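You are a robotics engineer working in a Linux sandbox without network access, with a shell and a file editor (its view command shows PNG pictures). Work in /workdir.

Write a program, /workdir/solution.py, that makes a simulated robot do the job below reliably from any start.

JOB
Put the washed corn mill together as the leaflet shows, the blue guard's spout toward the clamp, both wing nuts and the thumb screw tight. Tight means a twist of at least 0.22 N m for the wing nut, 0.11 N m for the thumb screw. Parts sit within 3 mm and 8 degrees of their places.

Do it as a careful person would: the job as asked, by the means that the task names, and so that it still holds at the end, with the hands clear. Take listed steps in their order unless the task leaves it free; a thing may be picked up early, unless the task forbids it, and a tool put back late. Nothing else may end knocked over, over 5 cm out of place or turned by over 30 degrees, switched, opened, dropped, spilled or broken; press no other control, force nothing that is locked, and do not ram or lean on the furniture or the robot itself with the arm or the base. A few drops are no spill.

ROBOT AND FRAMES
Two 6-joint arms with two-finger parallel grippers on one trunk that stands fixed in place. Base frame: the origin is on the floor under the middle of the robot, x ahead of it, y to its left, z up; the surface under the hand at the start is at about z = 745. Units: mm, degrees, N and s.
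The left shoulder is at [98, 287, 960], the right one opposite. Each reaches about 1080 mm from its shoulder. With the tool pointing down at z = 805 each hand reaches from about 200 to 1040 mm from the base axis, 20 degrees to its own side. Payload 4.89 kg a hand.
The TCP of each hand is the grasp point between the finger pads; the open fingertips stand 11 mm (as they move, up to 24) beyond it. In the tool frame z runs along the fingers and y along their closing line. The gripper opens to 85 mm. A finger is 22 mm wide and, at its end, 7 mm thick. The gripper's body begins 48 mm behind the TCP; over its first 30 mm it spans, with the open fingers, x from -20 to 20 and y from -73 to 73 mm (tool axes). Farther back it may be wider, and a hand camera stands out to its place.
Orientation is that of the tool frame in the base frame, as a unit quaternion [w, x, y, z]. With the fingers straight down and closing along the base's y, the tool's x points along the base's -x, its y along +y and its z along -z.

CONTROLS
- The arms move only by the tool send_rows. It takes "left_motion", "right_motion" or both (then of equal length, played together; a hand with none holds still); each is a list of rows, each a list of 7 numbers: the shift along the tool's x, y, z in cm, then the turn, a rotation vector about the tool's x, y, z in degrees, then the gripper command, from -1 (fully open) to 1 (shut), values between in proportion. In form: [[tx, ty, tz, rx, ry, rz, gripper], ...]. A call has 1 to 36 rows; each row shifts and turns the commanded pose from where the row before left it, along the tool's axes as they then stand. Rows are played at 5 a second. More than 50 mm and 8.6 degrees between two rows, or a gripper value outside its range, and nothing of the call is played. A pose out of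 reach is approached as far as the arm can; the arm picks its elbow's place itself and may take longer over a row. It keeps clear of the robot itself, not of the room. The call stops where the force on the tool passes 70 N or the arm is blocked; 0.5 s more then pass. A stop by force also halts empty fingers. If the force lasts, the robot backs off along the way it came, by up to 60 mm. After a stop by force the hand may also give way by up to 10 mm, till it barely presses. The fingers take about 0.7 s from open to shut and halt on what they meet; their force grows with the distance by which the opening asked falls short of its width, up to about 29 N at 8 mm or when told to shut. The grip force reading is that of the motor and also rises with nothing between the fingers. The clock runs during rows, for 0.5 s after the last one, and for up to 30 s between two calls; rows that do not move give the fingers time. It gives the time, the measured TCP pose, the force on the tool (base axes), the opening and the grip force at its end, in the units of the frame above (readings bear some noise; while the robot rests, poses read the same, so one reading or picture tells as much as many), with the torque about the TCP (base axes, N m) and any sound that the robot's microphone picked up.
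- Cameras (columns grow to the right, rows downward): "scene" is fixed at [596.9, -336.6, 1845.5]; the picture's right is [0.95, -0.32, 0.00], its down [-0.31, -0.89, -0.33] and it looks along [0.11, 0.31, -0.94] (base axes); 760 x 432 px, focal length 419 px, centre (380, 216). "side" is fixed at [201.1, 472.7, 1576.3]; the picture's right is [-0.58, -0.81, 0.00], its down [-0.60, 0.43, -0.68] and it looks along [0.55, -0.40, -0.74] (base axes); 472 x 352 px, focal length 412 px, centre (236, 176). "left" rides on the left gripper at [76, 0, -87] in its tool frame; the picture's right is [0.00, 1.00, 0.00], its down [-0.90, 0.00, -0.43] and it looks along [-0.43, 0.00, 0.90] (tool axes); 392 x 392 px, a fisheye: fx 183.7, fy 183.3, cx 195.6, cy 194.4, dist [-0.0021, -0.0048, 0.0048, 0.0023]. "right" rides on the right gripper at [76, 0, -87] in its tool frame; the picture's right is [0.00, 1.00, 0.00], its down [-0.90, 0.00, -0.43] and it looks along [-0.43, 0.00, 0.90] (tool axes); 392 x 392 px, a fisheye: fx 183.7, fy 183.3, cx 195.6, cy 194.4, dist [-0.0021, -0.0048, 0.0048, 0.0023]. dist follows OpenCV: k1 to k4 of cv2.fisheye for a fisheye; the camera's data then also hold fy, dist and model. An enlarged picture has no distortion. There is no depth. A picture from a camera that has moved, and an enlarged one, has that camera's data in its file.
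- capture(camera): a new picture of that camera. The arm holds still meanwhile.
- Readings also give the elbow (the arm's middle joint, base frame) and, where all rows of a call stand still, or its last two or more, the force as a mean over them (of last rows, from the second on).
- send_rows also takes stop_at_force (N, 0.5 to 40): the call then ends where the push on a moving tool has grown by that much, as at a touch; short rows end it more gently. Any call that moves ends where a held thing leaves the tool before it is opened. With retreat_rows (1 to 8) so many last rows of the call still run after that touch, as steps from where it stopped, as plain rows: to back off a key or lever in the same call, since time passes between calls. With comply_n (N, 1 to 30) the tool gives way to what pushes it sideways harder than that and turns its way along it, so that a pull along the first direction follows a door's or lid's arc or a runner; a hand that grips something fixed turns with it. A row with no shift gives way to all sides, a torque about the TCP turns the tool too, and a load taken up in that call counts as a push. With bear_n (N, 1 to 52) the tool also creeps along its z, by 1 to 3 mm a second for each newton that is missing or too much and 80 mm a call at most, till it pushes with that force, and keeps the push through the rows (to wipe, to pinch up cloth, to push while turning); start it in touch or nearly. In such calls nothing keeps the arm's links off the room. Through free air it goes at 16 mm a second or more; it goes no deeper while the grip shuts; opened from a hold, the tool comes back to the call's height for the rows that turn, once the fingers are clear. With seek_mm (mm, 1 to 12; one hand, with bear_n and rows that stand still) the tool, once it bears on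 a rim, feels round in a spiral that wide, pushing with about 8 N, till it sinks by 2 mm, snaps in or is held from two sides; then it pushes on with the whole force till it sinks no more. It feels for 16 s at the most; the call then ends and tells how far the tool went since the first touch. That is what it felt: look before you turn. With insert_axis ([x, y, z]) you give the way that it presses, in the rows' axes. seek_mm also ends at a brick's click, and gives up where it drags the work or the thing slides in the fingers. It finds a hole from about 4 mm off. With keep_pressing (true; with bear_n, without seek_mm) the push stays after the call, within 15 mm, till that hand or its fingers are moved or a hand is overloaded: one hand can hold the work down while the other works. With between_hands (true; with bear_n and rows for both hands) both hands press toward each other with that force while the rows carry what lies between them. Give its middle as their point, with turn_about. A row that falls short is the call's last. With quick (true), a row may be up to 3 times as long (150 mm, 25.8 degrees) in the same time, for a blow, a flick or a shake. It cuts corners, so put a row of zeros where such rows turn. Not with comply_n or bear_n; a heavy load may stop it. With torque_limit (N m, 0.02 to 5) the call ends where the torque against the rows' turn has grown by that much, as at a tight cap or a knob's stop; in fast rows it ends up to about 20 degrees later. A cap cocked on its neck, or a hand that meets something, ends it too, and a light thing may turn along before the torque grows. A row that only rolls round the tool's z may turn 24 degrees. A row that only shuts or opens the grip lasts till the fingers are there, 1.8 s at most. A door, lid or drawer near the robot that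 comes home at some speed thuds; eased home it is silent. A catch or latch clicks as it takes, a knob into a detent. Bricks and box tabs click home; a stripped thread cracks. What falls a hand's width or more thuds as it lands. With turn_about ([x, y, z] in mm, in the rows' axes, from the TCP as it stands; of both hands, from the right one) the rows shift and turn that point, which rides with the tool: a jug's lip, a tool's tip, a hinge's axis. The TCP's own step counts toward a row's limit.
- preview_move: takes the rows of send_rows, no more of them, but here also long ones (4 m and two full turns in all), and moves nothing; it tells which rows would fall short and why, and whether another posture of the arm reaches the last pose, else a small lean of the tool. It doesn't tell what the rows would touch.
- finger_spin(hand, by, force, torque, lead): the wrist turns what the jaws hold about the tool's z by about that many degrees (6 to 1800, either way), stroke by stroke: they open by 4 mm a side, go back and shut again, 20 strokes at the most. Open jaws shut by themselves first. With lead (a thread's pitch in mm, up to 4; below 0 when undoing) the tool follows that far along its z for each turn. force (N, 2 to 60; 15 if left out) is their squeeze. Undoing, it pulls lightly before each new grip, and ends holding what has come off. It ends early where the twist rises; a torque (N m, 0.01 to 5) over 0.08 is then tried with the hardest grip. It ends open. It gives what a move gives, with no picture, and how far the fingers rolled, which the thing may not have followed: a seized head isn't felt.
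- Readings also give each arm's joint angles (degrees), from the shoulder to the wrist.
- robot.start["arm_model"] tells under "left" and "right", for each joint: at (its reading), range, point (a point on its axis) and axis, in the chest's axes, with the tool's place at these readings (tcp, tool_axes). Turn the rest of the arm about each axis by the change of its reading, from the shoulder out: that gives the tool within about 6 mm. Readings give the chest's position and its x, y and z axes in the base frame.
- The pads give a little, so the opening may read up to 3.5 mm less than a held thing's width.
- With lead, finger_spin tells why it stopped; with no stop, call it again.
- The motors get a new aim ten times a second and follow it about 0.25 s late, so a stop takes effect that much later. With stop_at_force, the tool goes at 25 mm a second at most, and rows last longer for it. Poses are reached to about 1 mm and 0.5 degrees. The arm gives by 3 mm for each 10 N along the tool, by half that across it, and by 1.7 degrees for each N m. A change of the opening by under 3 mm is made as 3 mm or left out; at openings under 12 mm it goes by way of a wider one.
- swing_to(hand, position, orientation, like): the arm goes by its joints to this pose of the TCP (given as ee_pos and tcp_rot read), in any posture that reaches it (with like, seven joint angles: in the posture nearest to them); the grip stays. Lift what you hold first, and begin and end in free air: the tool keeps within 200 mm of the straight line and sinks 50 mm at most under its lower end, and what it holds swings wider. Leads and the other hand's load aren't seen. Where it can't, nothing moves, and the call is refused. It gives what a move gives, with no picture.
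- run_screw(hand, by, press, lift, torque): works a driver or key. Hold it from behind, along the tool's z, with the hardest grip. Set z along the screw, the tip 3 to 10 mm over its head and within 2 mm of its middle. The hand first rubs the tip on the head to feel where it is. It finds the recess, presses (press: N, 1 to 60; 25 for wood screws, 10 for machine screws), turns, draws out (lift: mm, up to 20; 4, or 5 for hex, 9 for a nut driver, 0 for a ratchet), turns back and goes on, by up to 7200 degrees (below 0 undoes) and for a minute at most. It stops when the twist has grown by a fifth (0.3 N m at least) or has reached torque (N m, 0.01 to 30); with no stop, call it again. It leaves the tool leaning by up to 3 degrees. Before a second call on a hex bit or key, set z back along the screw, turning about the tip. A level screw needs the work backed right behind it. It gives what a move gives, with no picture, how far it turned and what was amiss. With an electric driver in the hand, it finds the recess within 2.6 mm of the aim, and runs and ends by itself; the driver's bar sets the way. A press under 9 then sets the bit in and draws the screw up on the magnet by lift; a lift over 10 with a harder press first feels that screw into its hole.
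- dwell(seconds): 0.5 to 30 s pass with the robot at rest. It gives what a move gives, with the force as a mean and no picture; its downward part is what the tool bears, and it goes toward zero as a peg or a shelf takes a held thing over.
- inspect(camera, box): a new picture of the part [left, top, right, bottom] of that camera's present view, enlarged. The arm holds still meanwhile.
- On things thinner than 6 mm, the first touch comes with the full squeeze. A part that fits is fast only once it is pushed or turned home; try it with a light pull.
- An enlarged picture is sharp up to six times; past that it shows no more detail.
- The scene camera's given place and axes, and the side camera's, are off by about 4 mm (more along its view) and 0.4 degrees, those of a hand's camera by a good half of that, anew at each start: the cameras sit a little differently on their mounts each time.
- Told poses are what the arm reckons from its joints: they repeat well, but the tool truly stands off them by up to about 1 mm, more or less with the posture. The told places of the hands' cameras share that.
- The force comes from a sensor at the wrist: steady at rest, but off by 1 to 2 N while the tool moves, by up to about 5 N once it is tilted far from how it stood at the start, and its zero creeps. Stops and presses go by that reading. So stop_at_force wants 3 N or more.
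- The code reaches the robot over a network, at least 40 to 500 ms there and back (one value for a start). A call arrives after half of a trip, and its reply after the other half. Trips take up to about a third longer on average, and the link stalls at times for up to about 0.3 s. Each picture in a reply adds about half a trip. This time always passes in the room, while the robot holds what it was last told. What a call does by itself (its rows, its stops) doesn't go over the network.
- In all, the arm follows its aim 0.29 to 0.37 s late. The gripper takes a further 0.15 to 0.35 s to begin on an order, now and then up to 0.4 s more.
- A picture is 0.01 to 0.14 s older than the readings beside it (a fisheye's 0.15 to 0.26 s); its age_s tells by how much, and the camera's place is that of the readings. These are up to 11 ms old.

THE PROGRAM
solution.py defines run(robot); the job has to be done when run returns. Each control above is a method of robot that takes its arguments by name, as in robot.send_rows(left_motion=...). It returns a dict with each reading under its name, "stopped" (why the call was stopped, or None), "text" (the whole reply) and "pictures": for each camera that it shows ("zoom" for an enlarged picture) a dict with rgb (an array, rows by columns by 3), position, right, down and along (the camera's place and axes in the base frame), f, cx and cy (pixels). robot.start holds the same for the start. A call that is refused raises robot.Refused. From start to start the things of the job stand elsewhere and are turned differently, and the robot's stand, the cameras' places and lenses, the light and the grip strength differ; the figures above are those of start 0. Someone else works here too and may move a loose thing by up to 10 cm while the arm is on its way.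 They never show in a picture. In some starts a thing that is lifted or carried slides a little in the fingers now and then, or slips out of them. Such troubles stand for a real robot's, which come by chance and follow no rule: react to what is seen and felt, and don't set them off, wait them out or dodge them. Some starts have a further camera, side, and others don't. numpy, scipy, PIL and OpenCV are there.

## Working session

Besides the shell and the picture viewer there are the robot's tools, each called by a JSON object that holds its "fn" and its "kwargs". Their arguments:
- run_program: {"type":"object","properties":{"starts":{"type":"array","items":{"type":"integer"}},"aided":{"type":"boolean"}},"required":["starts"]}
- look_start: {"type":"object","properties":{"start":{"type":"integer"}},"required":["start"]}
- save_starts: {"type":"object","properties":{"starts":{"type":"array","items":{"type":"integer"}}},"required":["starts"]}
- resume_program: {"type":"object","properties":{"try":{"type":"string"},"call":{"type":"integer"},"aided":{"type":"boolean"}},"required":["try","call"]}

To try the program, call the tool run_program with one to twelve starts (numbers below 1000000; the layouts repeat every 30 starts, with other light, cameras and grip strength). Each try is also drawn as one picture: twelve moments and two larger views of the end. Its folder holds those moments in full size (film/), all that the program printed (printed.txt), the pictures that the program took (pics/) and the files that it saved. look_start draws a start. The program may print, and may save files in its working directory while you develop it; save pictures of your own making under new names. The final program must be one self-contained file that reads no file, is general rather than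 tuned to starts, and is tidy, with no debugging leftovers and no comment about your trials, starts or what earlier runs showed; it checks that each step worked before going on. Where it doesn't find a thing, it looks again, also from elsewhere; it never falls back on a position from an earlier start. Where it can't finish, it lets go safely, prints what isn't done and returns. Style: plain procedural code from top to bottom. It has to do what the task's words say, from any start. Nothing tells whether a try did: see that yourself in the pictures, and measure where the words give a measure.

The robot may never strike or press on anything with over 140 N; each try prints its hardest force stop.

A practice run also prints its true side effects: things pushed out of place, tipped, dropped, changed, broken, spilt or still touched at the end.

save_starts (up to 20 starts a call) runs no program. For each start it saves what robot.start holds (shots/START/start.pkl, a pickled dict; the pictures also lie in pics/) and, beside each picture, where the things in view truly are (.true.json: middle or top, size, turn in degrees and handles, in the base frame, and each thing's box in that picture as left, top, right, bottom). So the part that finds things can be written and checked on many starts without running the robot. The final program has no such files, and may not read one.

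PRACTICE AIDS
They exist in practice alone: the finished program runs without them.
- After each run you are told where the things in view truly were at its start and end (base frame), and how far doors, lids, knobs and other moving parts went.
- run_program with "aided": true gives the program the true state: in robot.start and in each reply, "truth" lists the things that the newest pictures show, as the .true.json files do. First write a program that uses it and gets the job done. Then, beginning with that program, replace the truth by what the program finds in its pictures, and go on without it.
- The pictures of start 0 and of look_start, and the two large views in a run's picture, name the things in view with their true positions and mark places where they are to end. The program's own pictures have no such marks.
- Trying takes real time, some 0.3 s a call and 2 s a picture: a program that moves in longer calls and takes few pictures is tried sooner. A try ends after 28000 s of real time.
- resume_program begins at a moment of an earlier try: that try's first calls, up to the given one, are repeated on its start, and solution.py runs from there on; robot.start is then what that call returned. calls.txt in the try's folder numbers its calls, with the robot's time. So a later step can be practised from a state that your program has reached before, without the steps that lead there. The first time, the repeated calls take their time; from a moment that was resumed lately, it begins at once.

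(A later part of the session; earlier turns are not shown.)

```bash
cd /workdir && cat src/50_look.py src/55_find.py
```

```text
# ---------------------------------------------------------------- looking

FLAT, SHIFTS, SIDEWAYS = np.eye(6)[:, [0, 1, 2, 5]], np.eye(6)[:, :3], np.eye(6)[:, :2]
CLOSING_IN = (3, 2, 1.4, 1, 0.7, 0.5, 0.4, 0.3)
SEEN = 0.3  # the share of a thing's edges that a picture has to confirm


def middle_of(thing):
    return carry(thing["pose"], thing["model"]["middle"])


def pieces_of(thing):
    return thing.get("pieces", [thing])


def tilt_of(T):
    return angle(T[..., :3, 2], Z)


def picture(hand, point, size):
    """An enlarged picture, size mm across, of a place from where the hand is."""
    tool, lens, load = tool_of(hand), STATE["fisheye"][hand], held_by(hand)
    ray = carry(inv(tool @ STATE["lens"][hand]), point)
    half = np.clip(np.arctan2(size / 2, np.linalg.norm(ray)) * lens["f"], 32, 130)
    middle = unit(ray[:2]) * np.radians(angle(ray, Z)) * lens["f"] + (lens["cx"], lens["cy"])
    middle = np.clip(middle, half, np.array(lens["rgb"].shape[1::-1]) - half - 1)
    reply = STATE["robot"].inspect(camera=hand, box=[int(v) for v in (*(middle - half), *(middle + half))])
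    shot = dict(reply["pictures"]["zoom"], position=(tool @ STATE["lens"][hand])[:3, 3])
    return dict(make_view(shot, hand), load=load, fingers=(tool, opening_of(hand)),
                carried=np.zeros((0, 3)) if load is None else placed(load, "hull"))


def covered(views, thing):
    """The views, with all else that is known to stand near the thing as cover."""
    others = [t for t in STATE["things"] if t["pose"] is not None and not t["hand"]
              and not any(t is piece for piece in pieces_of(thing))]
    near = [placed(t, "hull") for t in others if np.linalg.norm(middle_of(t) - middle_of(thing))
            < t["model"]["radius"] + thing["model"]["radius"] + 120]
    return [dict(v, cover=np.concatenate([*near, v["carried"][:0 if v["load"] is thing else None]]))
            for v in views]


def aimed(hand, eye, target, roll=0.0, aside=-0.2):
    """Tool pose that puts the camera at eye, with the target well beside the fingers."""
    T = turn(Z, heading(target - shoulder(hand)) + roll) @ DOWN
    T = swing(carry(T, unit(Z + aside * X)), target - eye) @ T
    return pose(eye - carry(T, STATE["lens"][hand][:3, 3])) @ T


def viewpoints(hand, thing, count, facing=None, rolls=(0,)):
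    """Tool poses that show a thing well from different sides; the tool keeps its facing where it can."""
    middle, lens = middle_of(thing), STATE["lens"][hand]
    sides = [turn(Z, a)[:3, :3] @ turn(Y, s)[:3, 2] for s, step in ((8, 120), (25, 45), (42, 30), (56, 30))
             for a in range(0, 360, step)]
    eyes = [middle + (140 + 1.5 * thing["model"]["radius"] + more) * side for side in sides for more in (0, 70)]
    poses = [aimed(hand, eye, middle, roll, aside) for eye in eyes for roll in rolls for aside in (-0.2, 0.2)]
    if facing is not None:
        poses += [pose(eye - facing[:3, :3] @ lens[:3, 3], facing[:3, :3]) for eye in eyes]
    points, others, marks = obstacles(), obstacles(pieces_of(thing)), placed(thing, "rough")
    others = others[np.linalg.norm(others - middle, axis=1) < 300]
    options = []
    for T in poses:
        eye = (T @ lens)[:3, 3]
        off_axis = angle(middle - eye, (T @ lens)[:3, 2])
        if off_axis < 38 and slack(hand, T) > 2 and room(hand, T, points) > 14:
            seen = (unhidden(marks, others, eye, middle, 7.0)
                    & past_fingers(marks, eye, T, opening_of(hand)))
            sight = 1.5 * seen.mean() - np.linalg.norm(eye - middle) / 700 - (off_axis / 70) ** 2 - (angle(eye - middle, Z) / 100) ** 3
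            options.append((T, unit(eye - middle), sight))
    chosen, last = [], tool_of(hand) if facing is None else facing
    while options and len(chosen) < count:
        def worth(option):
            T, side, sight = option
            apart = min([angle(side, other) for _, other, _ in chosen] + [55]) / 55
            rolled = min([angle(T[:3, 1], other[:3, 1]) for other, _, _ in chosen] + [90]) / 90
            turning = np.linalg.norm(rotvec(inv(last) @ T))
            return sight + 0.7 * apart + (0.7 * rolled if len(rolls) > 1 else -0.2 * turning)
        chosen.append(max(options, key=worth))
        T, side, _ = chosen[-1]
        options = [o for o in options if angle(o[1], side) > 22 or angle(o[0][:3, 1], T[:3, 1]) > 45]
    return [T for T, _, _ in chosen]


def look_at(hand, thing, count=2, facing=None, rolls=(0,), spare=30):
    """Pictures of a thing from several sides."""
    spots, views = viewpoints(hand, thing, count, facing, rolls), []
    while spots:
        here = joints(hand, tool_of(hand))
        T = spots.pop(int(np.argmin([np.abs(joints(hand, T) - here).max() for T in spots])))
        if travel(hand, T):
            views.append(picture(hand, middle_of(thing), 2 * thing["model"]["radius"] + spare))
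    return views


def patch(thing, point, radius):
    """What lies of a thing within a radius of a point in its frame."""
    model = thing["model"]

    def within(key, reach):
        return np.linalg.norm(model[key] - point, axis=1) < reach

    edges = {key: model[key][within("at", radius)] for key in ("at", "along", "n1", "n2", "sharp")}
    return dict(thing, pieces=[thing], model=dict(
        model, **edges, middle=np.array(point, float), radius=radius,
        skin=model["skin"][within("skin", radius + 60)], rough=model["rough"][within("rough", radius)]))


def track(thing, views, reaches=CLOSING_IN, off=0):
    """The thing's pose near where it is thought to be, and the share of its edges that confirm it."""
    model, views = thing["model"], covered(views, thing)
    T = refine(model, jiggle(model, thing["pose"], views, off) if off else thing["pose"], views, reaches)
    length, share = agreement(model, T, views, reaches[-1])
    if tilt_of(T) < 15:
        level = refine(model, about(carry(T, model["middle"]), swing(T[:3, 2], Z)) @ T, views, reaches[-4:], FLAT)
        if agreement(model, level, views, reaches[-1])[0] > 0.86 * length:
            T = level
    return T, share


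def sight_pads(hand):
    """Pictures of the finger pads, which show roughly how the hand's camera sits."""
    pads = []
    for width in (34, OPEN):
        set_fingers(hand, width)
        rest(hand)
        for side in (0, 180):
            T = tool_of(hand) @ turn(Z, side) @ shift(0, opening_of(hand) / 2, finger_tip(opening_of(hand)))
            view = dict(picture(hand, carry(T, (0, 3, -14)), 55), fingers=None)
            pads.append((T, view, seen_edges(PAD, T, view)))

    def pads_seen(mount):
        STATE["mount"][hand] = mount
        return sum(edge_offsets(PAD, T, view, k, 0.5)[3].sum() for T, view, k in pads)

    STATE["mount"][hand] = max((shift(x, y) for x in np.arange(-6, 6.1, 0.75) for y in range(-6, 7)), key=pads_seen)
    STATE["pads"][hand] = [(PAD, T, view, 0) for T, view, _ in pads]


def calibrate(hand, thing):
    """Measures how the hand's camera really sits, from the finger pads and views of a thing; gives its height."""
    views = covered(look_at(hand, thing, 4, rolls=(-100, -50, 0, 50, 100)), thing)
    T, share = track(thing, views)
    for reach in (1.5, 1.5, 1.2, 1.2, 1, 1, 0.8, 0.8, 0.6, 0.5, 0.4, 0.4):
        rows, gaps, weights, middle = [], [], [], carry(T, thing["model"]["middle"])
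        for model, at, view, loose in STATE["pads"][hand] + [(thing["model"], T, view, 1) for view in views]:
            points, side, offset, merit = edge_offsets(model, at, view, seen_edges(model, at, view), reach)
            camera = camera_of(view)
            local = side @ camera[:3, :3]
            rows.append(np.c_[-local, -np.cross(carry(inv(camera), points), local) / 300,
                              loose * side, loose * np.cross(points - middle, side) / 50])
            gaps.append(offset)
            weights.append(merit ** 0.5 * 200 / max(len(merit), 200))
        move = robust_step(np.concatenate(rows), np.concatenate(gaps), np.concatenate(weights), reach)
        STATE["mount"][hand] = STATE["mount"][hand] @ pose(move[:3]) @ spin(move[3:6] / 300)
        T = pose(move[6:9]) @ about(middle, spin(move[9:] / 50)) @ T
    thing["pose"] = T
    trace("mount", hand, STATE["mount"][hand][:3, 3], np.degrees(rotvec(STATE["mount"][hand])), T[:3, 3],
          np.array([agreement(m, at, [v])[1] for m, at, v, _ in STATE["pads"][hand]]), agreement(thing["model"], T, views)[1])
    return T[2, 3]
# ---------------------------------------------------------------- searching the bench

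TILE, TALLEST = 270, 146
FOUND = 0.62  # what the scores of a search and of a fit have to add up to
TILES = [(x, y) for k, y in enumerate((385, 195, 5, -185, -365)) for x in (-125, 25, 175)[::(-1) ** k]]


def grid_of(x0, x1, y0, y1, step):
    """Points a step apart on a rectangle at z = 0."""
    return np.mgrid[x0:x1:step, y0:y1:step, 0:1].reshape(3, -1).T


def scan(point, skew=0):
    """Two pictures of the bench round a point, from different sides."""
    hand, points, views = nearer_hand(point), obstacles(), []
    if held_by(hand) is None:
        set_fingers(hand, OPEN)
    for side in sorted((-95, 95), key=lambda y: abs(point[1] + y - tool_of(hand)[1, 3])):
        poses = (aimed(hand, point + (-back - skew * (side > 0), side, up), point)
                 for back in range(30, 400, 40) for up in (330, 390))
        T = next((T for T in poses if slack(hand, T) > 3 and room(hand, T, points) > 16), None)
        if T is not None and travel(hand, T):
            views.append(picture(hand, point, TILE))
    return views


def chroma(view):
    return view["tone"][..., [0, 2]] - view["tone"][..., 1:2]


def mat_colour(views):
    points = carry(STATE["bench"], grid_of(-140, 140, -420, 420, 10))
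    return np.median(np.concatenate([values_at(chroma(v), project(v, points))[in_picture(v, project(v, points))]
                                     for v in views]), 0)


def prepare(view):
    """A picture with a map of its colours."""
    tints = chroma(view) - STATE["mat colour"].get(view["camera"], 0)
    colours = cdist(tints.reshape(-1, 2), list(PALETTE.values())).argmin(1).reshape(tints.shape[:2])
    return dict(view, colours=colours)


def blot_out(thing, views):
    """Takes the colour off all that a known thing covers in the pictures."""
    for view in views:
        pixels, known = project(view, placed(thing, "hull")), np.zeros(view["colours"].shape, np.uint8)
        known[tuple(pixels[in_picture(view, pixels, 0)].astype(int).T[::-1])] = 1
        view["colours"][cv2.morphologyEx(known, cv2.MORPH_CLOSE, np.ones((11, 11))) > 0] = -1


def without_known(views, sought):
    """Pictures with maps of the colours of all that is not accounted for."""
    views = [prepare(view) for view in views]
    for thing in STATE["things"] + STATE["furniture"][:2]:
        if thing["pose"] is not None and thing is not sought:
            blot_out(thing, views)
    return views


def coloured(view, colour):
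    return np.float32(view["colours"] == list(PALETTE).index(colour) if colour else view["colours"] >= 0)


def sweep(model, attitudes, spots, views, spread, colour=None):
    """How well the pictures bear out a model in each attitude at each spot, from 0 to 1."""
    middles, sights = spots + carry(attitudes[0], model["middle"]), []
    (counts, votes), least = np.zeros((2, len(spots))), min(0.07, 1.6 / model["radius"])
    for view in views:
        pixels, mask = project(view, middles), coloured(view, colour)
        near = in_picture(view, pixels, -0.2 * model["radius"])
        if near.any():
            scale = view["f"] / np.linalg.norm(middles[near] - camera_of(view)[:3, 3], axis=1).mean()
            counts += near
            votes += near & (values_at(cv2.blur(mask, (int(2 * model["radius"] * scale),) * 2), pixels) > least)
            sights.append((view, mask, near, scale))
    edges, fills = np.zeros((2, len(attitudes), len(spots)))
    inner, outlines = model["hull"][::len(model["hull"]) // 30], model.setdefault("outlines", {})
    for view, mask, near, scale in sights:
        near = np.flatnonzero(near & (votes > 0.6 * counts))
        for i, A in enumerate(attitudes if len(near) else []):
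            T = pose(spots[near].mean(0)) @ A
            side = tuple(np.round(6 * unit(carry(inv(T), camera_of(view)[:3, 3]) - model["middle"])))
            if side not in outlines:
                k = outline(model, model["middle"] + unit(np.array(side)) * view["f"] / scale)
                outlines[side] = k[np.linspace(0, len(k) - 1, 70).astype(int)]
            edges[i, near] += closeness(model, outlines[side], T, pose(spots[near]) @ A, view, spread)
            body = project(view, spots[near, None] + carry(A, inner))
            fills[i, near] += np.where(in_picture(view, body), values_at(mask, body), 0.3).mean(1)
    return edges * np.sqrt(fills) / np.maximum(counts, 2) ** 1.5


def grounds(radius, step):
    """Spots where a thing may lie, and its slope there: level, or leaning on an edge of the mat."""
    bench, local = STATE["bench"], grid_of(-240, 330, -520, 515, step)
    spots = carry(bench, local)
    yield np.c_[spots[:, :2], floor_under(spots)], UPRIGHT
    for out in (X, Y, -X, -Y):
        strip = abs(local @ out - MAT_HALF @ abs(out[:2])) < 0.7 * radius
        for span in (0.5, 0.8, 1.5):
            yield spots[strip] - MAT_THICK * Z, spin(np.cross(Z, bench[:3, :3] @ out) * np.arctan(MAT_THICK / span / radius))


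def guesses(thing, views, spread, count):
    """The likeliest poses of a thing that lies somewhere on the bench."""
    model, lies = thing["model"], []
    for lie in thing["lies"]:
        span = 360 / thing["fold"] if abs(lie[2, 2]) > 0.99 else 360
        lies += list(turn(Z, np.arange(0, span, np.degrees(2 * spread / model["radius"]))) @ lie)
    lies, scores, poses = np.array(lies), [], []
    for spots, slope in grounds(model["radius"], 1.4 * spread):
        attitudes = pose(rot=(slope @ lies)[:, :3, :3]) @ pose(-model["middle"])
        attitudes[:, 2, 3] += lies[:, 2, 3] - carry(attitudes, model["rough"])[..., 2].min(1) + 1
        score = sweep(model, attitudes, spots, views, spread, thing["colour"])
        i, j = np.nonzero(score > max(0.15, 0.6 * score.max()))
        scores.append(score[i, j])
        poses.append(pose(spots[j]) @ attitudes[i])
    scores, poses, found = np.concatenate(scores), np.concatenate(poses), []
    middles, axes = carry(poses, model["middle"]), poses[:, :3, 2 if thing["fold"] > 2 else 0]
    for place in thing["not at"]:
        scores[np.linalg.norm(middles - place, axis=1) < 0.5 * model["radius"]] = 0
    least = max(0.15, 0.55 * scores.max(initial=0))
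    while len(found) < count and scores.max(initial=0) > least:
        k = scores.argmax()
        found.append(poses[k])
        same = (angle(axes, axes[k]) < 25) & (angle(poses[:, :3, 2], poses[k, :3, 2]) < 15)
        scores *= np.where(np.linalg.norm(middles - middles[k], axis=1) < 0.7 * model["radius"], 0.94 * ~same, 1)
    return found


def find(thing, views):
    """Looks for a thing in pictures of the bench; tells whether it is there."""
    model, best = thing["model"], (FOUND, None)
    spread = max(1.8, model["radius"] / 14)
    for T in guesses(thing, views, spread, 8):
        some = [v for v in views if in_picture(v, project(v, carry(T, model["middle"])), 10)]
        if len(some) > 1:
            T, share = track(dict(thing, pose=T, pieces=[thing]), some, CLOSING_IN[1:5], 1.3 * spread)
            score = sweep(model, [T], np.zeros((1, 3)), some, 1.8, thing["colour"])[0, 0]
            aloft = carry(inv(STATE["bench"]) @ T, model["hull"])[:, 2].min()
            trace("merit", thing, T, score, share, aloft)
            if -MAT_THICK - 4 - model["radius"] / 6 < aloft < 16:
                best = max(best, (score + share, T), key=lambda option: option[0])
    if best[1] is not None:
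        thing["pose"] = best[1]
        blot_out(thing, views)
    return best[1] is not None


def search(thing):
    """Looks for a thing round where it was last, then all over the bench, then once more from other sides."""
    points = list(carry(STATE["bench"], np.c_[TILES, np.zeros(len(TILES))]))
    if thing["pose"] is not None:
        last = np.r_[middle_of(thing)[:2], STATE["bench"][2, 3]]
        points = [last] + sorted(points, key=lambda point: np.linalg.norm(point - last))
    for skew in (0, 120):
        for point in points:
            if find(thing, without_known(scan(point, skew), thing)):
                return True
    return False


def fit_furniture(model, spots, yaws, views, colour=None):
    """The best level pose of a large thing, among some spots and headings."""
    attitudes = turn(Z, yaws)
    scores = sweep(model, attitudes, spots, [prepare(view) for view in views], 6, colour)
    i, j = np.unravel_index(scores.argmax(), scores.shape)
    trace("furniture", scores.max())
    return refine(model, pose(spots[j]) @ attitudes[i], views, (10, 8, 6, 4, 3, 3, 2), FLAT[:, [0, 1, 3]])


def furnish(bench, leaflet, unknown):
    """Notes where the bench stands; unknown is how high things may stand on it that are not yet found."""
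    STATE["bench"] = bench
    STATE["furniture"] = [dict(model=model, pose=T, hand=None) for model, T in (
        (LEAFLET, leaflet), (TRAY, bench), (FIXTURES, bench),
        (make_model([box(-200, 220, -450, 480, -MAT_THICK, unknown)], 12), bench))[:4 if unknown else 3]]


def survey():
    """Finds the mat, the leaflet and the parts, and measures how the hands' cameras sit."""
    views = []
    for hand, side in HANDS.items():
        ahead = STATE["bench"][:3, 3] + (100, 60 * side, 0)
        travel(hand, aimed(hand, ahead + (-390, 200 * side, 520), ahead))
        views.append(picture(hand, ahead, 1000))
        sight_pads(hand)
        park(hand)
    views.append(make_view(STATE["robot"].capture(camera="scene")["pictures"]["scene"], "scene"))
    spots = carry(STATE["bench"], grid_of(-300, 300, -450, 450, 8))
    bench = STATE["bench"] = fit_furniture(MAT, spots, np.arange(-24, 25, 1.5), views)
    STATE["mat colour"] = {view["camera"]: mat_colour([view]) for view in views}
    spots = carry(bench @ shift(z=-MAT_THICK), grid_of(120, 380, -300, 300, 8))
    leaflet = fit_furniture(LEAFLET, spots, heading(bench[:3, 0]) + np.arange(-20, 21, 2), views, "steel")
    furnish(bench, leaflet, TALLEST)
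    trace("overview", views)

    views = [view for x, y in TILES for view in scan(carry(bench, (x, y, 0)))]
    STATE["mat colour"] = {hand: mat_colour([v for v in views if v["camera"] == hand]) for hand in HANDS}
    body = STATE["things"][0]
    views = without_known(views, body)
    if not (find(body, views) or search(body)):
        raise RuntimeError("the body was not found")
    level = np.mean([calibrate(hand, body) for hand in HANDS])
    body["pose"][2, 3] = level
    bench = refine(MAT, shift(z=level - bench[2, 3]) @ bench, views, (6, 4, 3, 2, 1.5, 1), FLAT[:, [0, 1, 3]])
    furnish(bench, refine(LEAFLET, leaflet, views, (6, 4, 3, 2, 1.5, 1), FLAT), TALLEST)
    trace("scanned", views)
    missed = [thing for thing in STATE["things"][1:] if not find(thing, views)]
    for thing in missed:
        search(thing)
    furnish(bench, STATE["furniture"][0]["pose"], 0)
```

```bash
cd /workdir && cat src/60_handle.py src/65_move.py src/68_body.py src/70_steps.py src/80_run.py
```

```text
# ---------------------------------------------------------------- choosing a grasp

BACK_OFF, EASY = 45, 4.5


def grasps(thing):
    """Ways to pinch a thing as it lies: tool poses in its frame, the widths there, and costs.

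    Slanting fingers may be slid along so that they pinch with their lower corners."""
    level = heading(np.cross(thing["pose"][2, :3], Z) + 1e-3 * X)
    pitches = turn(Y, np.arange(-180, 180, 15))
    holds, widths, costs = [], [], []
    for point, width, depths, headings, slope, cost in thing["pinches"]:
        headings = level + np.arange(0, 180, 15) if headings is ANY_WAY else np.array(headings)
        lines = np.concatenate([pose(point) @ turn(Z, np.r_[headings, headings + 180] - 90) @ turn(X, a)
                                for a in {slope, -slope}])
        for (rank, depth), slide in product(enumerate(depths), (0, 7, -7)):
            some = (lines[:, None] @ pitches @ DOWN @ shift(-slide, 0, depth - finger_tip(width))).reshape(-1, 4, 4)
            tools = thing["pose"] @ some
            some = some[(tilt_of(tools) > 110) & (slide * tools[:, 2, 0] <= -abs(slide) / 5)]
            holds.append(some)
            widths += [width] * len(some)
            costs += [cost + 0.3 * rank + abs(slide) / 7] * len(some)
    return np.concatenate(holds), np.array(widths), np.array(costs)


def posture_cost(hand, T, way):
    """Low for a tool that points down, far from joint limits, at T and on its ways to and from there."""
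    left = np.min([slack(hand, P) for P in (T, pose(way) @ T, T @ shift(z=-BACK_OFF))], 0)
    cost = (180 - tilt_of(T)) / 30 + 4 / (np.abs(left) + 3) + np.abs(joints(hand, T)[..., 5]) / 250
    return np.where(left > 0, cost, np.inf)


def finger_room(hand, T, width, others, own, way):
    """Best gap for fingers that pinch at T, and how wide they open; way leads the closed hand off."""
    if headroom(T, width) < (0.5 if len(own) else -0.9):
        return -1, width
    closed = min(clearance(hand, pose(s * way) @ T, width, others) for s in (0, 0.3, 0.6, 1))
    best, points = (-1, width), np.concatenate([others, own])
    for spread in (22, 13, 7):
        wide = min(width + spread, OPEN)
        if best[0] < min(closed, spread / 2):
            gap = min(clearance(hand, T @ shift(z=-back), wide, points) for back in (0, 9, 25, BACK_OFF))
            best = max(best, (min(closed, gap, spread / 2), wide))
    return best


def lift_for(thing):
    """How far a thing has to be lifted to come off whatever it sits on or in."""
    own, points = placed(thing, "rough"), obstacles(pieces_of(thing))
    near = points[KDTree(own[:, :2]).query(points[:, :2], distance_upper_bound=8)[0] < 8, 2]
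    caught = np.any((near > own[:, 2].min()) & (near < own[:, 2].max()))
    return max(30, caught * (near.max(initial=0) - own[:, 2].min() + 15))


def plan_move(thing, goals, goal_costs, way, hands=tuple(HANDS), slant=100):
    """The best hand, grasp and goal for taking a thing to one of some poses, or None.

    way leads from a goal to where the thing is brought in from; slant limits the tool's lean there."""
    if thing["hand"]:
        hands, holds, widths, costs = [thing["hand"]], inv(thing["grip"])[None], [thing["width"]], 0
    else:
        holds, widths, costs = grasps(thing)
    picks, places, lift = thing["pose"] @ holds, goals @ holds[:, None], lift_for(thing) * Z
    total = np.full((len(hands), *places.shape[:2]), np.inf)
    for h, hand in enumerate(hands):
        first = np.zeros(1) if thing["hand"] else costs + posture_cost(hand, picks, lift)
        i, j = np.nonzero(np.isfinite(first)[:, None] & (180 - tilt_of(places) < slant))
        rolled = np.abs(joints(hand, places[i, j])[:, 5] - joints(hand, picks)[i, 5])
        total[h, i, j] = first[i] + 1.5 * posture_cost(hand, places[i, j], way) + rolled / 300
    total += goal_costs
    known, clouds, best = {}, {}, None

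    def fingers_at(hand, T, width, part, way):
        spot = carry(T, (0, 0, finger_tip(width) - 10))
        key, cell = (hand, width, T.round(1).tobytes()), (spot / 15).round().tobytes()
        if key not in known:
            if cell not in clouds:
                clouds[cell] = obstacles(pieces_of(thing), spot)
            own = carry(part, thing["model"]["hull"])
            own = np.concatenate([own[np.linalg.norm(own - spot, axis=1) < 48], carry(part, thing["model"]["rough"])])
            known[key] = finger_room(hand, T, width, clouds[cell], own[:0] if thing["hand"] else own, way)
        return known[key]

    for h, i, j in zip(*np.unravel_index(np.argsort(total, None), total.shape)):
        if total[h, i, j] >= (np.inf if best is None else best["cost"] - 0.5):
            break
        gap, wide = (9, OPEN) if thing["hand"] else fingers_at(hands[h], picks[i], widths[i], thing["pose"], lift)
        if gap > 0.4:
            gap_there, wide_there = fingers_at(hands[h], places[i, j], widths[i], goals[j], way)
            cost = total[h, i, j] + 3 / (gap + 0.5) + 1 / (max(gap_there, 0) + 1)
            if gap_there > (-0.9 if thing["hand"] else 0.2) and (best is None or cost < best["cost"]):
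                best = dict(hand=hands[h], hold=holds[i], width=widths[i], wide=wide, goal=goals[j],
                            wide_there=wide_there, cost=cost)
    return best


def alike(thing, T):
    """All poses in which a thing fits as it does at T."""
    poses = T @ turn(Z, np.arange(thing["fold"]) * 360 / thing["fold"])
    if thing["two_sided"]:
        poses = np.concatenate([poses, poses @ about(thing["model"]["middle"], turn(X, 180))])
    return poses
# ---------------------------------------------------------------- picking up and setting down


def free_rests(thing):
    """Poses in which a thing could be set down on the mat, well clear of the rest."""
    points, model = obstacles([thing]), thing["model"]
    grid = np.mgrid[-120:121:20, -400:401:20].reshape(2, -1).T
    spots = carry(STATE["bench"], np.c_[grid, np.zeros(len(grid))])
    merit = (np.minimum(KDTree(points[:, :2]).query(spots[:, :2])[0], 110)
             + np.minimum((MAT_HALF - np.abs(grid)).min(1), 60)
             + 0.5 * np.minimum(np.max([slack(hand, pose(spots + 30 * Z) @ DOWN) for hand in HANDS], 0), 40)
             - 0.06 * np.linalg.norm(spots - middle_of(thing), axis=1))
    rests = []
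    for _ in range(3):
        spot = spots[np.argmax(merit)]
        merit[np.linalg.norm(spots - spot, axis=1) < 110] = -np.inf
        for attitude in thing["rests"]:
            T = attitude @ pose(-model["middle"])
            T = shift(z=-carry(T, model["hull"])[:, 2].min()) @ T
            rests += list(pose(spot) @ turn(Z, np.arange(0, 360, 30)) @ T)
    tree = KDTree(points)
    return np.array([T for T in rests if tree.query(carry(T, model["rough"]))[0].min() > 15
                     and floor_under(carry(T, model["rough"])).min() >= STATE["bench"][2, 3]]).reshape(-1, 4, 4)


def plan_relay(thing, onward, hands):
    """A move that sets the thing down so that onward(thing) finds a better way from there."""
    rests, best = free_rests(thing), None
    costs = np.minimum(tilt_of(rests), 30) / 15
    for _ in range(10):
        plan = plan_move(thing, rests, costs, 25 * Z, hands) if len(rests) else None
        if plan is None:
            break
        after = onward(dict(thing, pose=plan["goal"], hand=None, pieces=[thing]), hands=tuple(HANDS))
        plan["cost"] += 40 if after is None else 2 * after["cost"]
        if best is None or plan["cost"] < best["cost"]:
            best = plan
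        if after is not None and after["cost"] < EASY:
            break
        apart = np.linalg.norm(carry(rests - plan["goal"], thing["model"]["middle"]), axis=1)
        costs[(apart < 30) & (angle(rests[:, :3, 2], plan["goal"][:3, 2]) < 40)] += 3
    return best


def recognise(thing, views):
    """The thing's pose near where it is thought to be, or one that looks much alike; and the share seen."""
    model, middle, found = thing["model"], thing["model"]["middle"], []
    for other in [UPRIGHT, *thing["mistakes"]]:
        guess = dict(thing, pose=thing["pose"] @ about(middle, other), pieces=pieces_of(thing))
        T, share = track(guess, views, CLOSING_IN[1:], 2.5)
        length = agreement(model, T, covered(views, guess))[0]
        found.append((length * (1 - 0.25 / max(share, 0.05)) * (0.9 if found else 1), T, share))
        trace("option", thing, T, length, share)
    return max(found, key=lambda option: option[0])[1:]


def locate(thing, hand, facing=None):
    """Measures how a thing lies now, and searches for it if it isn't where it was."""
    set_fingers(hand, OPEN)
    for attempt in range(5):
        views = look_at(hand, thing, 2, facing)
        T, share = recognise(thing, views)
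        trace("locate", thing, views, T, share)
        if len(views) > 1 and share > SEEN:
            thing.update({"pose": T, "not at": []})
            return
        if attempt > 1:
            thing["not at"] = thing["not at"] + [middle_of(thing)]
        if not search(thing):
            break
        if reach_over(hand, middle_of(thing)) < 5:
            hand, facing = nearer_hand(middle_of(thing)), None
    raise RuntimeError(f"the {thing['name']} could not be found")


def in_hand(thing):
    """Measures how a held thing sits in the fingers; tells whether it could.

    One picture shows depth poorly. So the first, taken before the lift, only centres the thing,
    and the later ones show by how much it has slid since."""
    hand, model = thing["hand"], thing["model"]
    views = covered([picture(hand, middle_of(thing), 2 * model["radius"] + 25)], thing)
    tool = tool_of(hand)

    def fit(T):
        T = refine(model, T, views, CLOSING_IN)
        return (*agreement(model, T, views), T)

    if thing["shown"] is None:
        T = refine(model, thing["pose"], views, CLOSING_IN, np.kron(np.eye(2), tool[:3, :3])[:, [0, 1, 3, 5]])
        _, thing["share"], shown = fit(T)
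        trace("held", thing, views, T, shown, thing["share"])
        thing.update(pose=T, grip=inv(tool) @ T, shown=inv(tool) @ shown)
        return thing["share"] > SEEN
    before = tool @ thing["shown"]
    fits = [fit(before)]
    if fits[0][1] < max(0.75 * thing["share"], SEEN):
        pads = tool @ shift(z=finger_tip(thing["width"]) - 6)
        moves = [*turn(Y, range(-90, 91, 6)), *turn(X, range(-24, 25, 8)),
                 *[shift(x, 0, z) for x in range(-9, 10, 3) for z in (-4, 0, 4, 8)]]
        starts = [pads @ M @ inv(pads) @ before for M in moves]
        starts += [before @ turn(Z, a) for a in range(15, 360, 15) if thing["name"] == "auger"]
        starts.sort(key=lambda T: -agreement(model, T, views, 1.0)[0])
        fits += [fit(T) for T in starts[:6]]
    _, share, T = max(fits, key=lambda result: result[0])
    marks = model["middle"] + model["radius"] * np.array([Z, -Z, X * (thing["fold"] < 24)])
    slid = np.linalg.norm(carry(T, marks) - carry(before, marks), axis=1).max() > 1.5
    trace("slid", thing, views, before, T, share, slid)
    sure = share > max(0.62 * thing["share"], SEEN)
    if slid and sure:
        T = T @ inv(before) @ thing["pose"]
        thing.update(pose=T, shown=inv(tool) @ T @ inv(thing["grip"]) @ thing["shown"], grip=inv(tool) @ T)
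    return sure


def let_go(hand, width):
    """Opens the fingers and draws them back."""
    if held_by(hand):
        held_by(hand)["hand"] = None
    set_fingers(hand, width)
    glide(hand, STATE["aim"][hand] @ shift(z=-BACK_OFF))


def pick(thing, plan, lift):
    """Pinches a thing and lifts it; tells whether it is in the hand."""
    hand, model = plan["hand"], thing["model"]
    set_fingers(hand, plan["wide"])
    if not travel(hand, thing["pose"] @ plan["hold"] @ shift(z=-BACK_OFF)):
        return False
    views = covered([picture(hand, middle_of(thing), 2 * model["radius"] + 30)], thing)
    T = refine(model, thing["pose"], views, CLOSING_IN, SIDEWAYS)
    trace("before", thing, views, T, agreement(model, T, views)[1])
    if agreement(model, T, views)[1] < 0.8 * SEEN:
        return False
    thing["pose"], grasp = T, T @ plan["hold"]
    spare = headroom(grasp, plan["width"])
    low = shift(z=-spare - 0.3) @ grasp if spare < 2.5 else grasp  # the tips brush the mat beside a flat thing
    if glide(hand, low @ shift(z=-20)) and glide(hand, low, 5, stop_at_force=12):
        set_fingers(hand, 0)
        off = (inv(grasp) @ tool_of(hand))[:3, 3]
        trace("shut", hand, off, plan["width"])
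        if -4.5 < opening_of(hand) - plan["width"] < 6 and opening_of(hand) > SHUT:
            grip = shift(-off[0], 0, -off[2]) @ inv(plan["hold"])
            thing.update(hand=hand, width=plan["width"], grip=grip, pose=tool_of(hand) @ grip, shown=None)
            if in_hand(thing):
                if glide(hand, shift(z=lift) @ STATE["aim"][hand], 20) and thing["hand"]:
                    return True
    let_go(hand, plan["wide"])
    return False


def set_down(thing, plan):
    """Sets a held thing down on the mat."""
    hand, goal = plan["hand"], plan["goal"] @ inv(thing["grip"])
    if travel(hand, shift(z=25) @ goal):
        if glide(hand, shift(z=6) @ goal, 4, stop_at_force=8):
            glide(hand, shift(z=-0.5) @ goal, 2, stop_at_force=8)
        let_go(hand, plan["wide_there"])


def fetch(thing, onward):
    """Gets a thing into a hand, setting it down on the way if need be, till onward(thing) has a plan."""
    def choose(hands):
        return onward(thing, hands=hands) or plan_relay(thing, onward, hands)

    for _ in range(8):
        if not thing["hand"]:
            plan = choose(tuple(HANDS))
            hand = nearer_hand(middle_of(thing)) if plan is None else plan["hand"]
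            locate(thing, hand, None if plan is None else thing["pose"] @ plan["hold"])
            plan = choose((hand,))
            trace("plan", thing, plan)
            if plan is None or not pick(thing, plan, lift_for(thing)):
                continue
        plan = onward(thing, hands=None) if in_hand(thing) else None
        if plan is not None:
            return plan
        plan = plan_relay(thing, onward, None)
        if plan is not None:
            set_down(thing, plan)
    raise RuntimeError(f"no hold was found on the {thing['name']}")
# ---------------------------------------------------------------- standing the body where it can be worked on

HOPPER_ROOM = skin_of([box(60, 190, -50, 50, 10, 220)], 20)


def reach_over(hand, points):
    """Joint slack of a hand that points straight down at points."""
    return slack(hand, pose(points) @ turn(Z, heading(points - shoulder(hand))) @ DOWN)


def least_gap(tree, poses, points):
    return tree.query(carry(poses, points), distance_upper_bound=100)[0].min(-1).clip(0, 100)


def workable(poses, spare):
    """Which poses of the body let the hands turn its nuts and screw, and leave room for the hopper."""
    feet = carry(inv(STATE["bench"]) @ poses, [(0, 0, 0), (-86, 30, 0), (-86, -30, 0), (-135, 0, 0)])
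    good = np.all(np.abs(feet[..., :2]) < MAT_HALF - [[26], [2], [2], [0]], (1, 2))
    for hand, spots in (("left", [(0, y, z) for y in STUDS for z in (140, 200)]),
                        ("right", [(0, 0, 240), (110, 0, 70)])):
        good &= reach_over(hand, carry(poses, spots)).min(1) > spare
    fixed = KDTree(obstacles(STATE["things"]))
    good[good] = least_gap(fixed, poses[good], HOPPER_ROOM) > 14 + spare / 2
    return good


def plan_body(body):
    """A short clear way, as low as may be, to a workable pose of the body: the plan, and the height."""
    x, y, yaw = np.mgrid[-120:61:15, -200:201:20, 0:360:15].reshape(3, -1)
    goals = STATE["bench"] @ pose(np.c_[x, y, 0 * x]) @ turn(Z, yaw)
    goals = goals[workable(goals, 14)]
    others, points = KDTree(obstacles([body])), thin(body["model"]["rough"], 12)
    marks = [(0, 0, 0), (-140, 0, 0)]
    far = np.linalg.norm(carry(goals, marks) - carry(body["pose"], marks), axis=-1).sum(1)
    gaps = least_gap(others, goals, points)
    costs = far / 200 + 60 / (gaps + 1) + (carry(inv(STATE["bench"]), goals[:, :3, 3])[:, 0] / 120) ** 2
    order = np.argsort(costs)
    order = order[gaps[order] > 15]
    needed = min(least_gap(others, body["pose"], points) - 2, 14)
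    for height in (0, 25, 50, 100):
        ways = ((k, np.array(straight(body["pose"], goals[k], 12))) for k in order[:400])
        clear = list(islice((k for k, way in ways if least_gap(others, shift(z=height) @ way, points).min() > needed), 12))
        plan = plan_move(body, goals[clear], costs[clear], 12 * Z, slant=20) if clear else None
        if plan is not None:
            return plan, height
    raise RuntimeError("there is no room to stand the body")


def stand_body(body):
    """Shifts the body, just off the mat, if it stands out of reach or with its socket blocked."""
    for _ in range(5):
        if workable(body["pose"][None], 6)[0]:
            return
        plan, height = plan_body(body)
        hand = plan["hand"]
        trace("plan", body, plan)
        if pick(body, plan, height + 10):
            goal = plan["goal"] @ inv(body["grip"])
            if glide(hand, shift(z=height + 10) @ goal, 20) and body["hand"]:
                glide(hand, goal, 8)
            let_go(hand, plan["wide_there"])
        locate(body, hand, tool_of(hand))
    raise RuntimeError("the body could not be stood within reach")
# ---------------------------------------------------------------- fitting a part


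def named(name):
    return [t for t in STATE["things"] if t["name"] == name]


def bring(thing, mate, seat, focus, lead, drop=0, slant=100):
    """Brings a part to just before its seat, a pose in the frame of its mate.

    focus: a point on the mate, and a radius round it, by which the part is aimed. lead: how far
    before the seat the part is clear of all else. drop: how far before the seat it is let go."""
    def onward(part, hands):
        goal = mate["pose"] @ seat
        way = goal[:3, 2]
        return plan_move(part, alike(thing, pose(drop * way) @ goal), 0, (lead - drop + 12) * way, hands, slant)

    plan = fetch(thing, onward)
    hand, target = plan["hand"], patch(mate, *focus)
    variant = inv(mate["pose"] @ seat @ shift(z=drop)) @ plan["goal"]

    def tool_at(height):
        return target["pose"] @ seat @ shift(z=height) @ variant @ inv(thing["grip"])

    if not travel(hand, tool_at(lead + 12)):
        return None
    views = covered([picture(hand, middle_of(target), 2 * focus[1] + 10)], target)
    T = refine(target["model"], target["pose"], views, CLOSING_IN, FLAT[:, [0, 1, 3]] if focus[1] > 25 else SIDEWAYS)
    trace("target", target, views, T, agreement(target["model"], T, views)[1])
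    target["pose"] = T
    if not in_hand(thing):
        return None
    return dict(plan, tool_at=tool_at, seat=T @ seat, variant=variant)


def height_of(thing, plan):
    return (inv(plan["seat"]) @ thing["pose"] @ inv(plan["variant"]))[2, 3]
# ---------------------------------------------------------------- the job


def begin(robot):
    start = robot.start
    STATE.clear()
    STATE.update(robot=robot, now=start, pads={}, parked=set(), grip=dict.fromkeys(HANDS, -1.0),
                 mount=dict.fromkeys([*HANDS, "scene"], np.eye(4)), fisheye=start["pictures"])
    STATE["mat colour"] = {}
    STATE["aim"] = {hand: tool_of(hand) for hand in HANDS}
    STATE["lens"] = {hand: inv(tool_of(hand)) @ make_view(start["pictures"][hand], hand)["told"] for hand in HANDS}
    STATE["things"] = [{**kind, "name": name, "pose": None, "hand": None, "not at": []}
                       for name, kind in KINDS.items() for _ in range(2 if name in PAIRS else 1)]
    ahead = shift(850, 0, TABLE_TOP + MAT_THICK)
    furnish(ahead, ahead @ shift(250), TALLEST)
```

```bash
cd /workdir && cat tools/x_aid.py tmp/e4lib.py tmp/e4.py tmp/e5.py tools/build.py
```

```text
# ---- practice harness
import pickle, time
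np.set_printoptions(precision=2, suppress=True, linewidth=200)
NAMES={'mill body':'body','auger':'auger','ring burr':'ring burr','hub burr':'hub burr','meal guard':'guard','thrust ring':'thrust ring','mill spring':'spring','thrust cup':'cup','spacer sleeve':'sleeve','mill yoke':'yoke','fibre washer':'washer','wing nut':'wing nut','mill hopper':'hopper'}
def show(T): return '%s yaw %.1f tilt %.1f'%(T[:3,3],heading(T[:3,0]),tilt_of(T))
def rd(h,tag=''):
    r=STATE['now'];print('   %.1f'%r['time'],tag,r[h+'_ee_pos'],'F',r[h+'_ft_force'],'M',r[h+'_wrist_torque'],'open',r[h+'_opening'],'|',(r['stopped'] or '')[:90])
def txt(): print('      TEXT',' / '.join(l for l in STATE['now']['text'].split('\n') if not l.startswith(('left_','right_','chest','time'))))
def diff(t,T,R=np.eye(3)): return '%s %s'%((carry(T,t['model']['middle'])-middle_of(t))@R,np.degrees(rotvec(T@inv(t['pose']))).round(1)@R)
def trace(tag,*a):
    t='%6.1f %-7s'%(STATE['now']['time'],tag)
    if tag in('locate','before','target','check'):
        th,V,T,s=a;print(t,th['name'],show(T),'moved',diff(th,T),'share %.2f'%s,len(V));snap(tag+' '+th['name'],V,[dict(th,pose=T,pieces=pieces_of(th),load=th)])
    elif tag=='held':
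        th,V,T,S,sh=a;R=tool_of(th['hand'])[:3,:3];print(t,diff(th,T,R),'shown',diff(dict(th,pose=T),S,R),'%.2f'%sh);snap(tag,V,[dict(th,pose=T,pieces=[th])],True)
    elif tag=='slid':
        th,V,B,T,sh,sl=a;R=tool_of(th['hand'])[:3,:3]
        if sl or sh<SEEN or STATE.get('loud'): print(t,diff(dict(th,pose=B),T,R),'%.2f'%sh,sl);snap(tag,V,[dict(th,pose=T,pieces=[th])],True)
    elif tag=='plan':
        th,p=a;print(t,th['name'],p and '%s pick %s place %s wide %.0f %.0f cost %.1f'%(p['hand'],show(th['pose']@p['hold']),show(p['goal']@p['hold']),p['wide'],p['wide_there'],p['cost']))
    elif tag=='option':
        if len(a[0]['mistakes'])==1: print(t,'tilt %.0f length %.0f share %.2f'%(tilt_of(a[1]),a[2],a[3]))
    elif tag=='furniture': pass
    elif tag=='merit':
        th,T,sc,sh,al=a
        if STATE.get('loud'): print(t,th['name'],show(pose(carry(T,th['model']['middle']),T[:3,:3])),'score %.2f share %.2f aloft %.1f'%(sc,sh,al))
    elif tag in('overview','scanned'):
        pickle.dump(dict(views=[{k:v for k,v in w.items() if k not in('tone','colours','distances')} for w in a[0]],mount=STATE['mount'],bench=STATE['bench'],leaflet=STATE['furniture'][0]['pose'],body=STATE['things'][0]['pose'],truth=STATE['robot'].start.get('truth')),open(tag+'.pkl','wb'))
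        print(t,'bench',show(STATE['bench']),'leaflet',show(inv(STATE['bench'])@STATE['furniture'][0]['pose']))
    elif tag=='shut': rd(a[0],'shut off %s want %.1f'%(a[1],a[2]))
    else: print(t,*a)
def begin_aided(robot):
    s=robot.start
    STATE.update(robot=Counted(robot),now=s,mount={h:np.eye(4) for h in HANDS},pads={},parked=set(),things=[],grip={h:-1.0 for h in HANDS},fisheye={h:s['pictures'][h] for h in HANDS})
    STATE['aim']={h:tool_of(h) for h in HANDS}
    STATE['lens']={h:inv(tool_of(h))@make_view(s['pictures'][h],h)['told'] for h in HANDS}
    for t in s['truth']:
        if t['name'] in NAMES:
            k=KINDS[NAMES[t['name']]];R=turn(Z,t['yaw'])
            if t['name']=='mill hopper':R=turn(X,91)
            if t['name']=='auger' and t['tilt']>45:R=turn(Z,t['yaw']-90)@turn(Y,90)
            STATE['things'].append(dict(k,**{'not at':[]},name=NAMES[t['name']],hand=None,pose=pose(t['centre'])@R@pose(-k['model']['middle'])))
    w=max([t for t in STATE['things'] if t['name']=='washer'],key=lambda t:t['pose'][1,3])
    B=STATE['bench']=pose([w['pose'][0,3]+110,w['pose'][1,3]-270,754])
    STATE['furniture']=[dict(model=m,pose=p,hand=None) for m,p in ((LEAFLET,B@shift(185,-25,-9)),(FIXTURES,B),(TRAY,B))]
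def get(name,k=0): return [t for t in STATE['things'] if t['name']==name][k]
def snap(tag,views,things,held=False):
    ims=[]
    for v in views:
        im=v['rgb'].copy()
        for t in things:
            w=v if held else covered([v],t)[0];k=seen_edges(t['model'],t['pose'],w)
            if len(k):
                P,_,_,m=edge_offsets(t['model'],t['pose'],w,k,.3)
                for p,mm in zip(project(w,P)[::2],m[::2]): cv2.circle(im,(int(round(p[0]*16)),int(round(p[1]*16))),9,(0,255,0) if mm>.4 else (0,255,255),-1,cv2.LINE_AA,4)
        cv2.putText(im,'%.0f '%STATE['now']['time']+tag,(3,385),0,.45,(255,255,0),1);ims.append(im)
    for im in ims:
        STATE['n']=STATE.get('n',0)+1;cv2.imwrite('snap%03d.jpg'%STATE['n'],im[...,::-1])
class Counted:
    def __init__(s,robot,n=0): s.robot=robot;s.n=n;s.start=robot.start;s.Refused=robot.Refused;s.last=None
    def __getattr__(s,k):
        f=getattr(s.robot,k)
        def call(**a):
            s.n+=1;s.last=k;r=f(**a)
            if r.get('stopped') and 'stop_at_force' not in a: print('   call',s.n,'STOPPED',r['stopped'][:200])
            return r
        return call
def checkpoint(name):
    R=STATE['robot']
    if R.last=='inspect': rest('left',1)
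    S={k:v for k,v in STATE.items() if k not in('robot','now','furniture','things','last','pads')}
    S['things']=[{a:b for a,b in t.items() if a not in KINDS['body']} for t in STATE['things']];S['furn']=[t['pose'] for t in STATE['furniture']];S['calls']=R.n
    S['fisheye']={h:dict(v,rgb=np.zeros(v['rgb'].shape[:2]+(0,))) for h,v in S['fisheye'].items() if h in HANDS}
    pickle.dump(S,open('cp_%s.pkl'%name,'wb'));print('CHECKPOINT',name,'call',R.n,'t',STATE['now']['time'])
def restore(robot):
    import base64
    S=pickle.loads(base64.b64decode(SAVED));STATE.update(S,robot=Counted(robot,S['calls']),now=robot.start,n=0)
    STATE['things']=[dict(KINDS[t['name']],**t) for t in S['things']]
    STATE['furniture']=[dict(model=m,pose=p,hand=None) for m,p in zip((LEAFLET,TRAY,FIXTURES),S['furn'])]
def against_truth():
    out=[]
    for t in STATE['things']:
        e=-1 if t['pose'] is None else min([np.linalg.norm(middle_of(t)-u['centre']) for u in STATE['robot'].start.get('truth',[]) if NAMES.get(u['name'])==t['name']]+[99])
        out.append('%s %s'%(t['name'][:5],'MISS' if e<0 else '%.0f/%.0f'%(e,tilt_of(t['pose']))))
    print(' | '.join(out))
def rel(thing,p): return 'rel '+show(inv(p['seat']@p['variant'])@thing['pose'])
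def put(thing,mate,seat,focus,lead,drop=0,slant=100,let=True,marks=()):
    print('=====',thing['name'],STATE['now']['time'])
    for k in range(4):
        p=bring(thing,mate,seat,focus,lead,drop,slant)
        if p: break
    h=p['hand'];at=p['tool_at']
    glide(h,at(lead+3));trim(h)
    end=drop if drop else -1.5
    ok=glide(h,at(end),2,stop_at_force=6);rd(h,rel(thing,p))
    for k in range(2):
        if thing['hand'] and height_of(thing,p)>drop+2.5:
            ax=-(p['seat'][:3,2]@tool_of(h)[:3,:3])
            rest(h,2,bear_n=8,seek_mm=4,insert_axis=ax.round(4).tolist());STATE['aim'][h]=tool_of(h);rd(h,'seek '+rel(thing,p));txt()
    if let: release(thing,p)
    return p
def release(thing,p):
    h=p['hand'];let_go(h,p['wide_there']);thing['pose']=p['seat']@p['variant']
    part=patch(thing,(0,0,112),28) if thing['name']=='auger' else thing
    V=look_at(h,part,2,tool_of(h));T,s=track(part,V);trace('check',part,V,T,s);thing['pose']=T
    print('  RESULT',rel(thing,p),'in body',show(inv(get('body')['pose'])@thing['pose']))
def run(robot):
    begin(Counted(robot));survey();against_truth()
    a=get('auger');b=get('body')
    stand_body(b)
    checkpoint('auger')
    put(a,b,shift(z=3),((0,0,87),40),88,7)
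    checkpoint('ring')
    put(get('ring burr'),b,shift(z=85),((0,0,87),40),54)
    checkpoint('hub')
    put(get('hub burr'),a,shift(z=91),((0,0,112),28),44)
    checkpoint('guard')
    put(get('guard'),b,shift(z=85),((0,0,87),50),54)
    checkpoint('thrust')
    put(get('thrust ring'),a,shift(z=110),((0,0,122),20),25)
    checkpoint('spring')
    put(get('spring'),a,shift(z=116),((0,0,125),18),19)
    checkpoint('cup')
    put(get('cup'),a,shift(z=130),((0,0,130),15),5)
    checkpoint('sleeves')
    for k,y in enumerate(STUDS): put(get('sleeve',k),b,shift(0,y,85),((0,y,130),22),60,20)
    checkpoint('yoke')
    put(get('yoke'),b,shift(z=115),((0,0,130),90),30)
    checkpoint('washers')
    for k,y in enumerate(STUDS): put(get('washer',k),b,shift(0,y,124.5),((0,y,134),18),20,6)
    checkpoint('nuts')
def roll(h,deg,**o):
    n=int(np.ceil(abs(deg)/23));return play(h,[STATE['aim'][h]@turn(Z,deg*(k+1)/n) for k in range(n)],**o)
def run(robot):
    restore(robot);pass
    a=get('auger');b=get('body')
    put(get('yoke'),b,shift(z=115),((0,0,130),90),30)
    checkpoint('washers')
    for k,y in enumerate(STUDS): put(get('washer',k),b,shift(0,y,124.5),((0,y,134),18),20,6)
    checkpoint('nuts')
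    n=get('wing nut');y=78
    p=bring(n,b,shift(0,y,140),((0,y,136),15),6,0,8);h=p['hand'];at=p['tool_at']
    glide(h,at(10));trim(h);print(joints(h,tool_of(h)),STATE['now'][h+'_joint angles'])
    checkpoint('nut1')
    glide(h,at(-4),1,stop_at_force=4);rd(h,rel(n,p));txt()
import sys,glob,base64,pickle
args=sys.argv[1:];tail=''
for a in [a for a in args if a.endswith('.pkl')]:
    args.remove(a);b=open(a,'rb').read();tail='\nSAVED=%r\n'%base64.b64encode(b);print('resume at call',pickle.loads(b)['calls'])
files=sorted(glob.glob('/workdir/src/*.py'))+args
open('/workdir/solution.py','w').write('\n\n'.join(open(f).read() for f in files)+tail)
```

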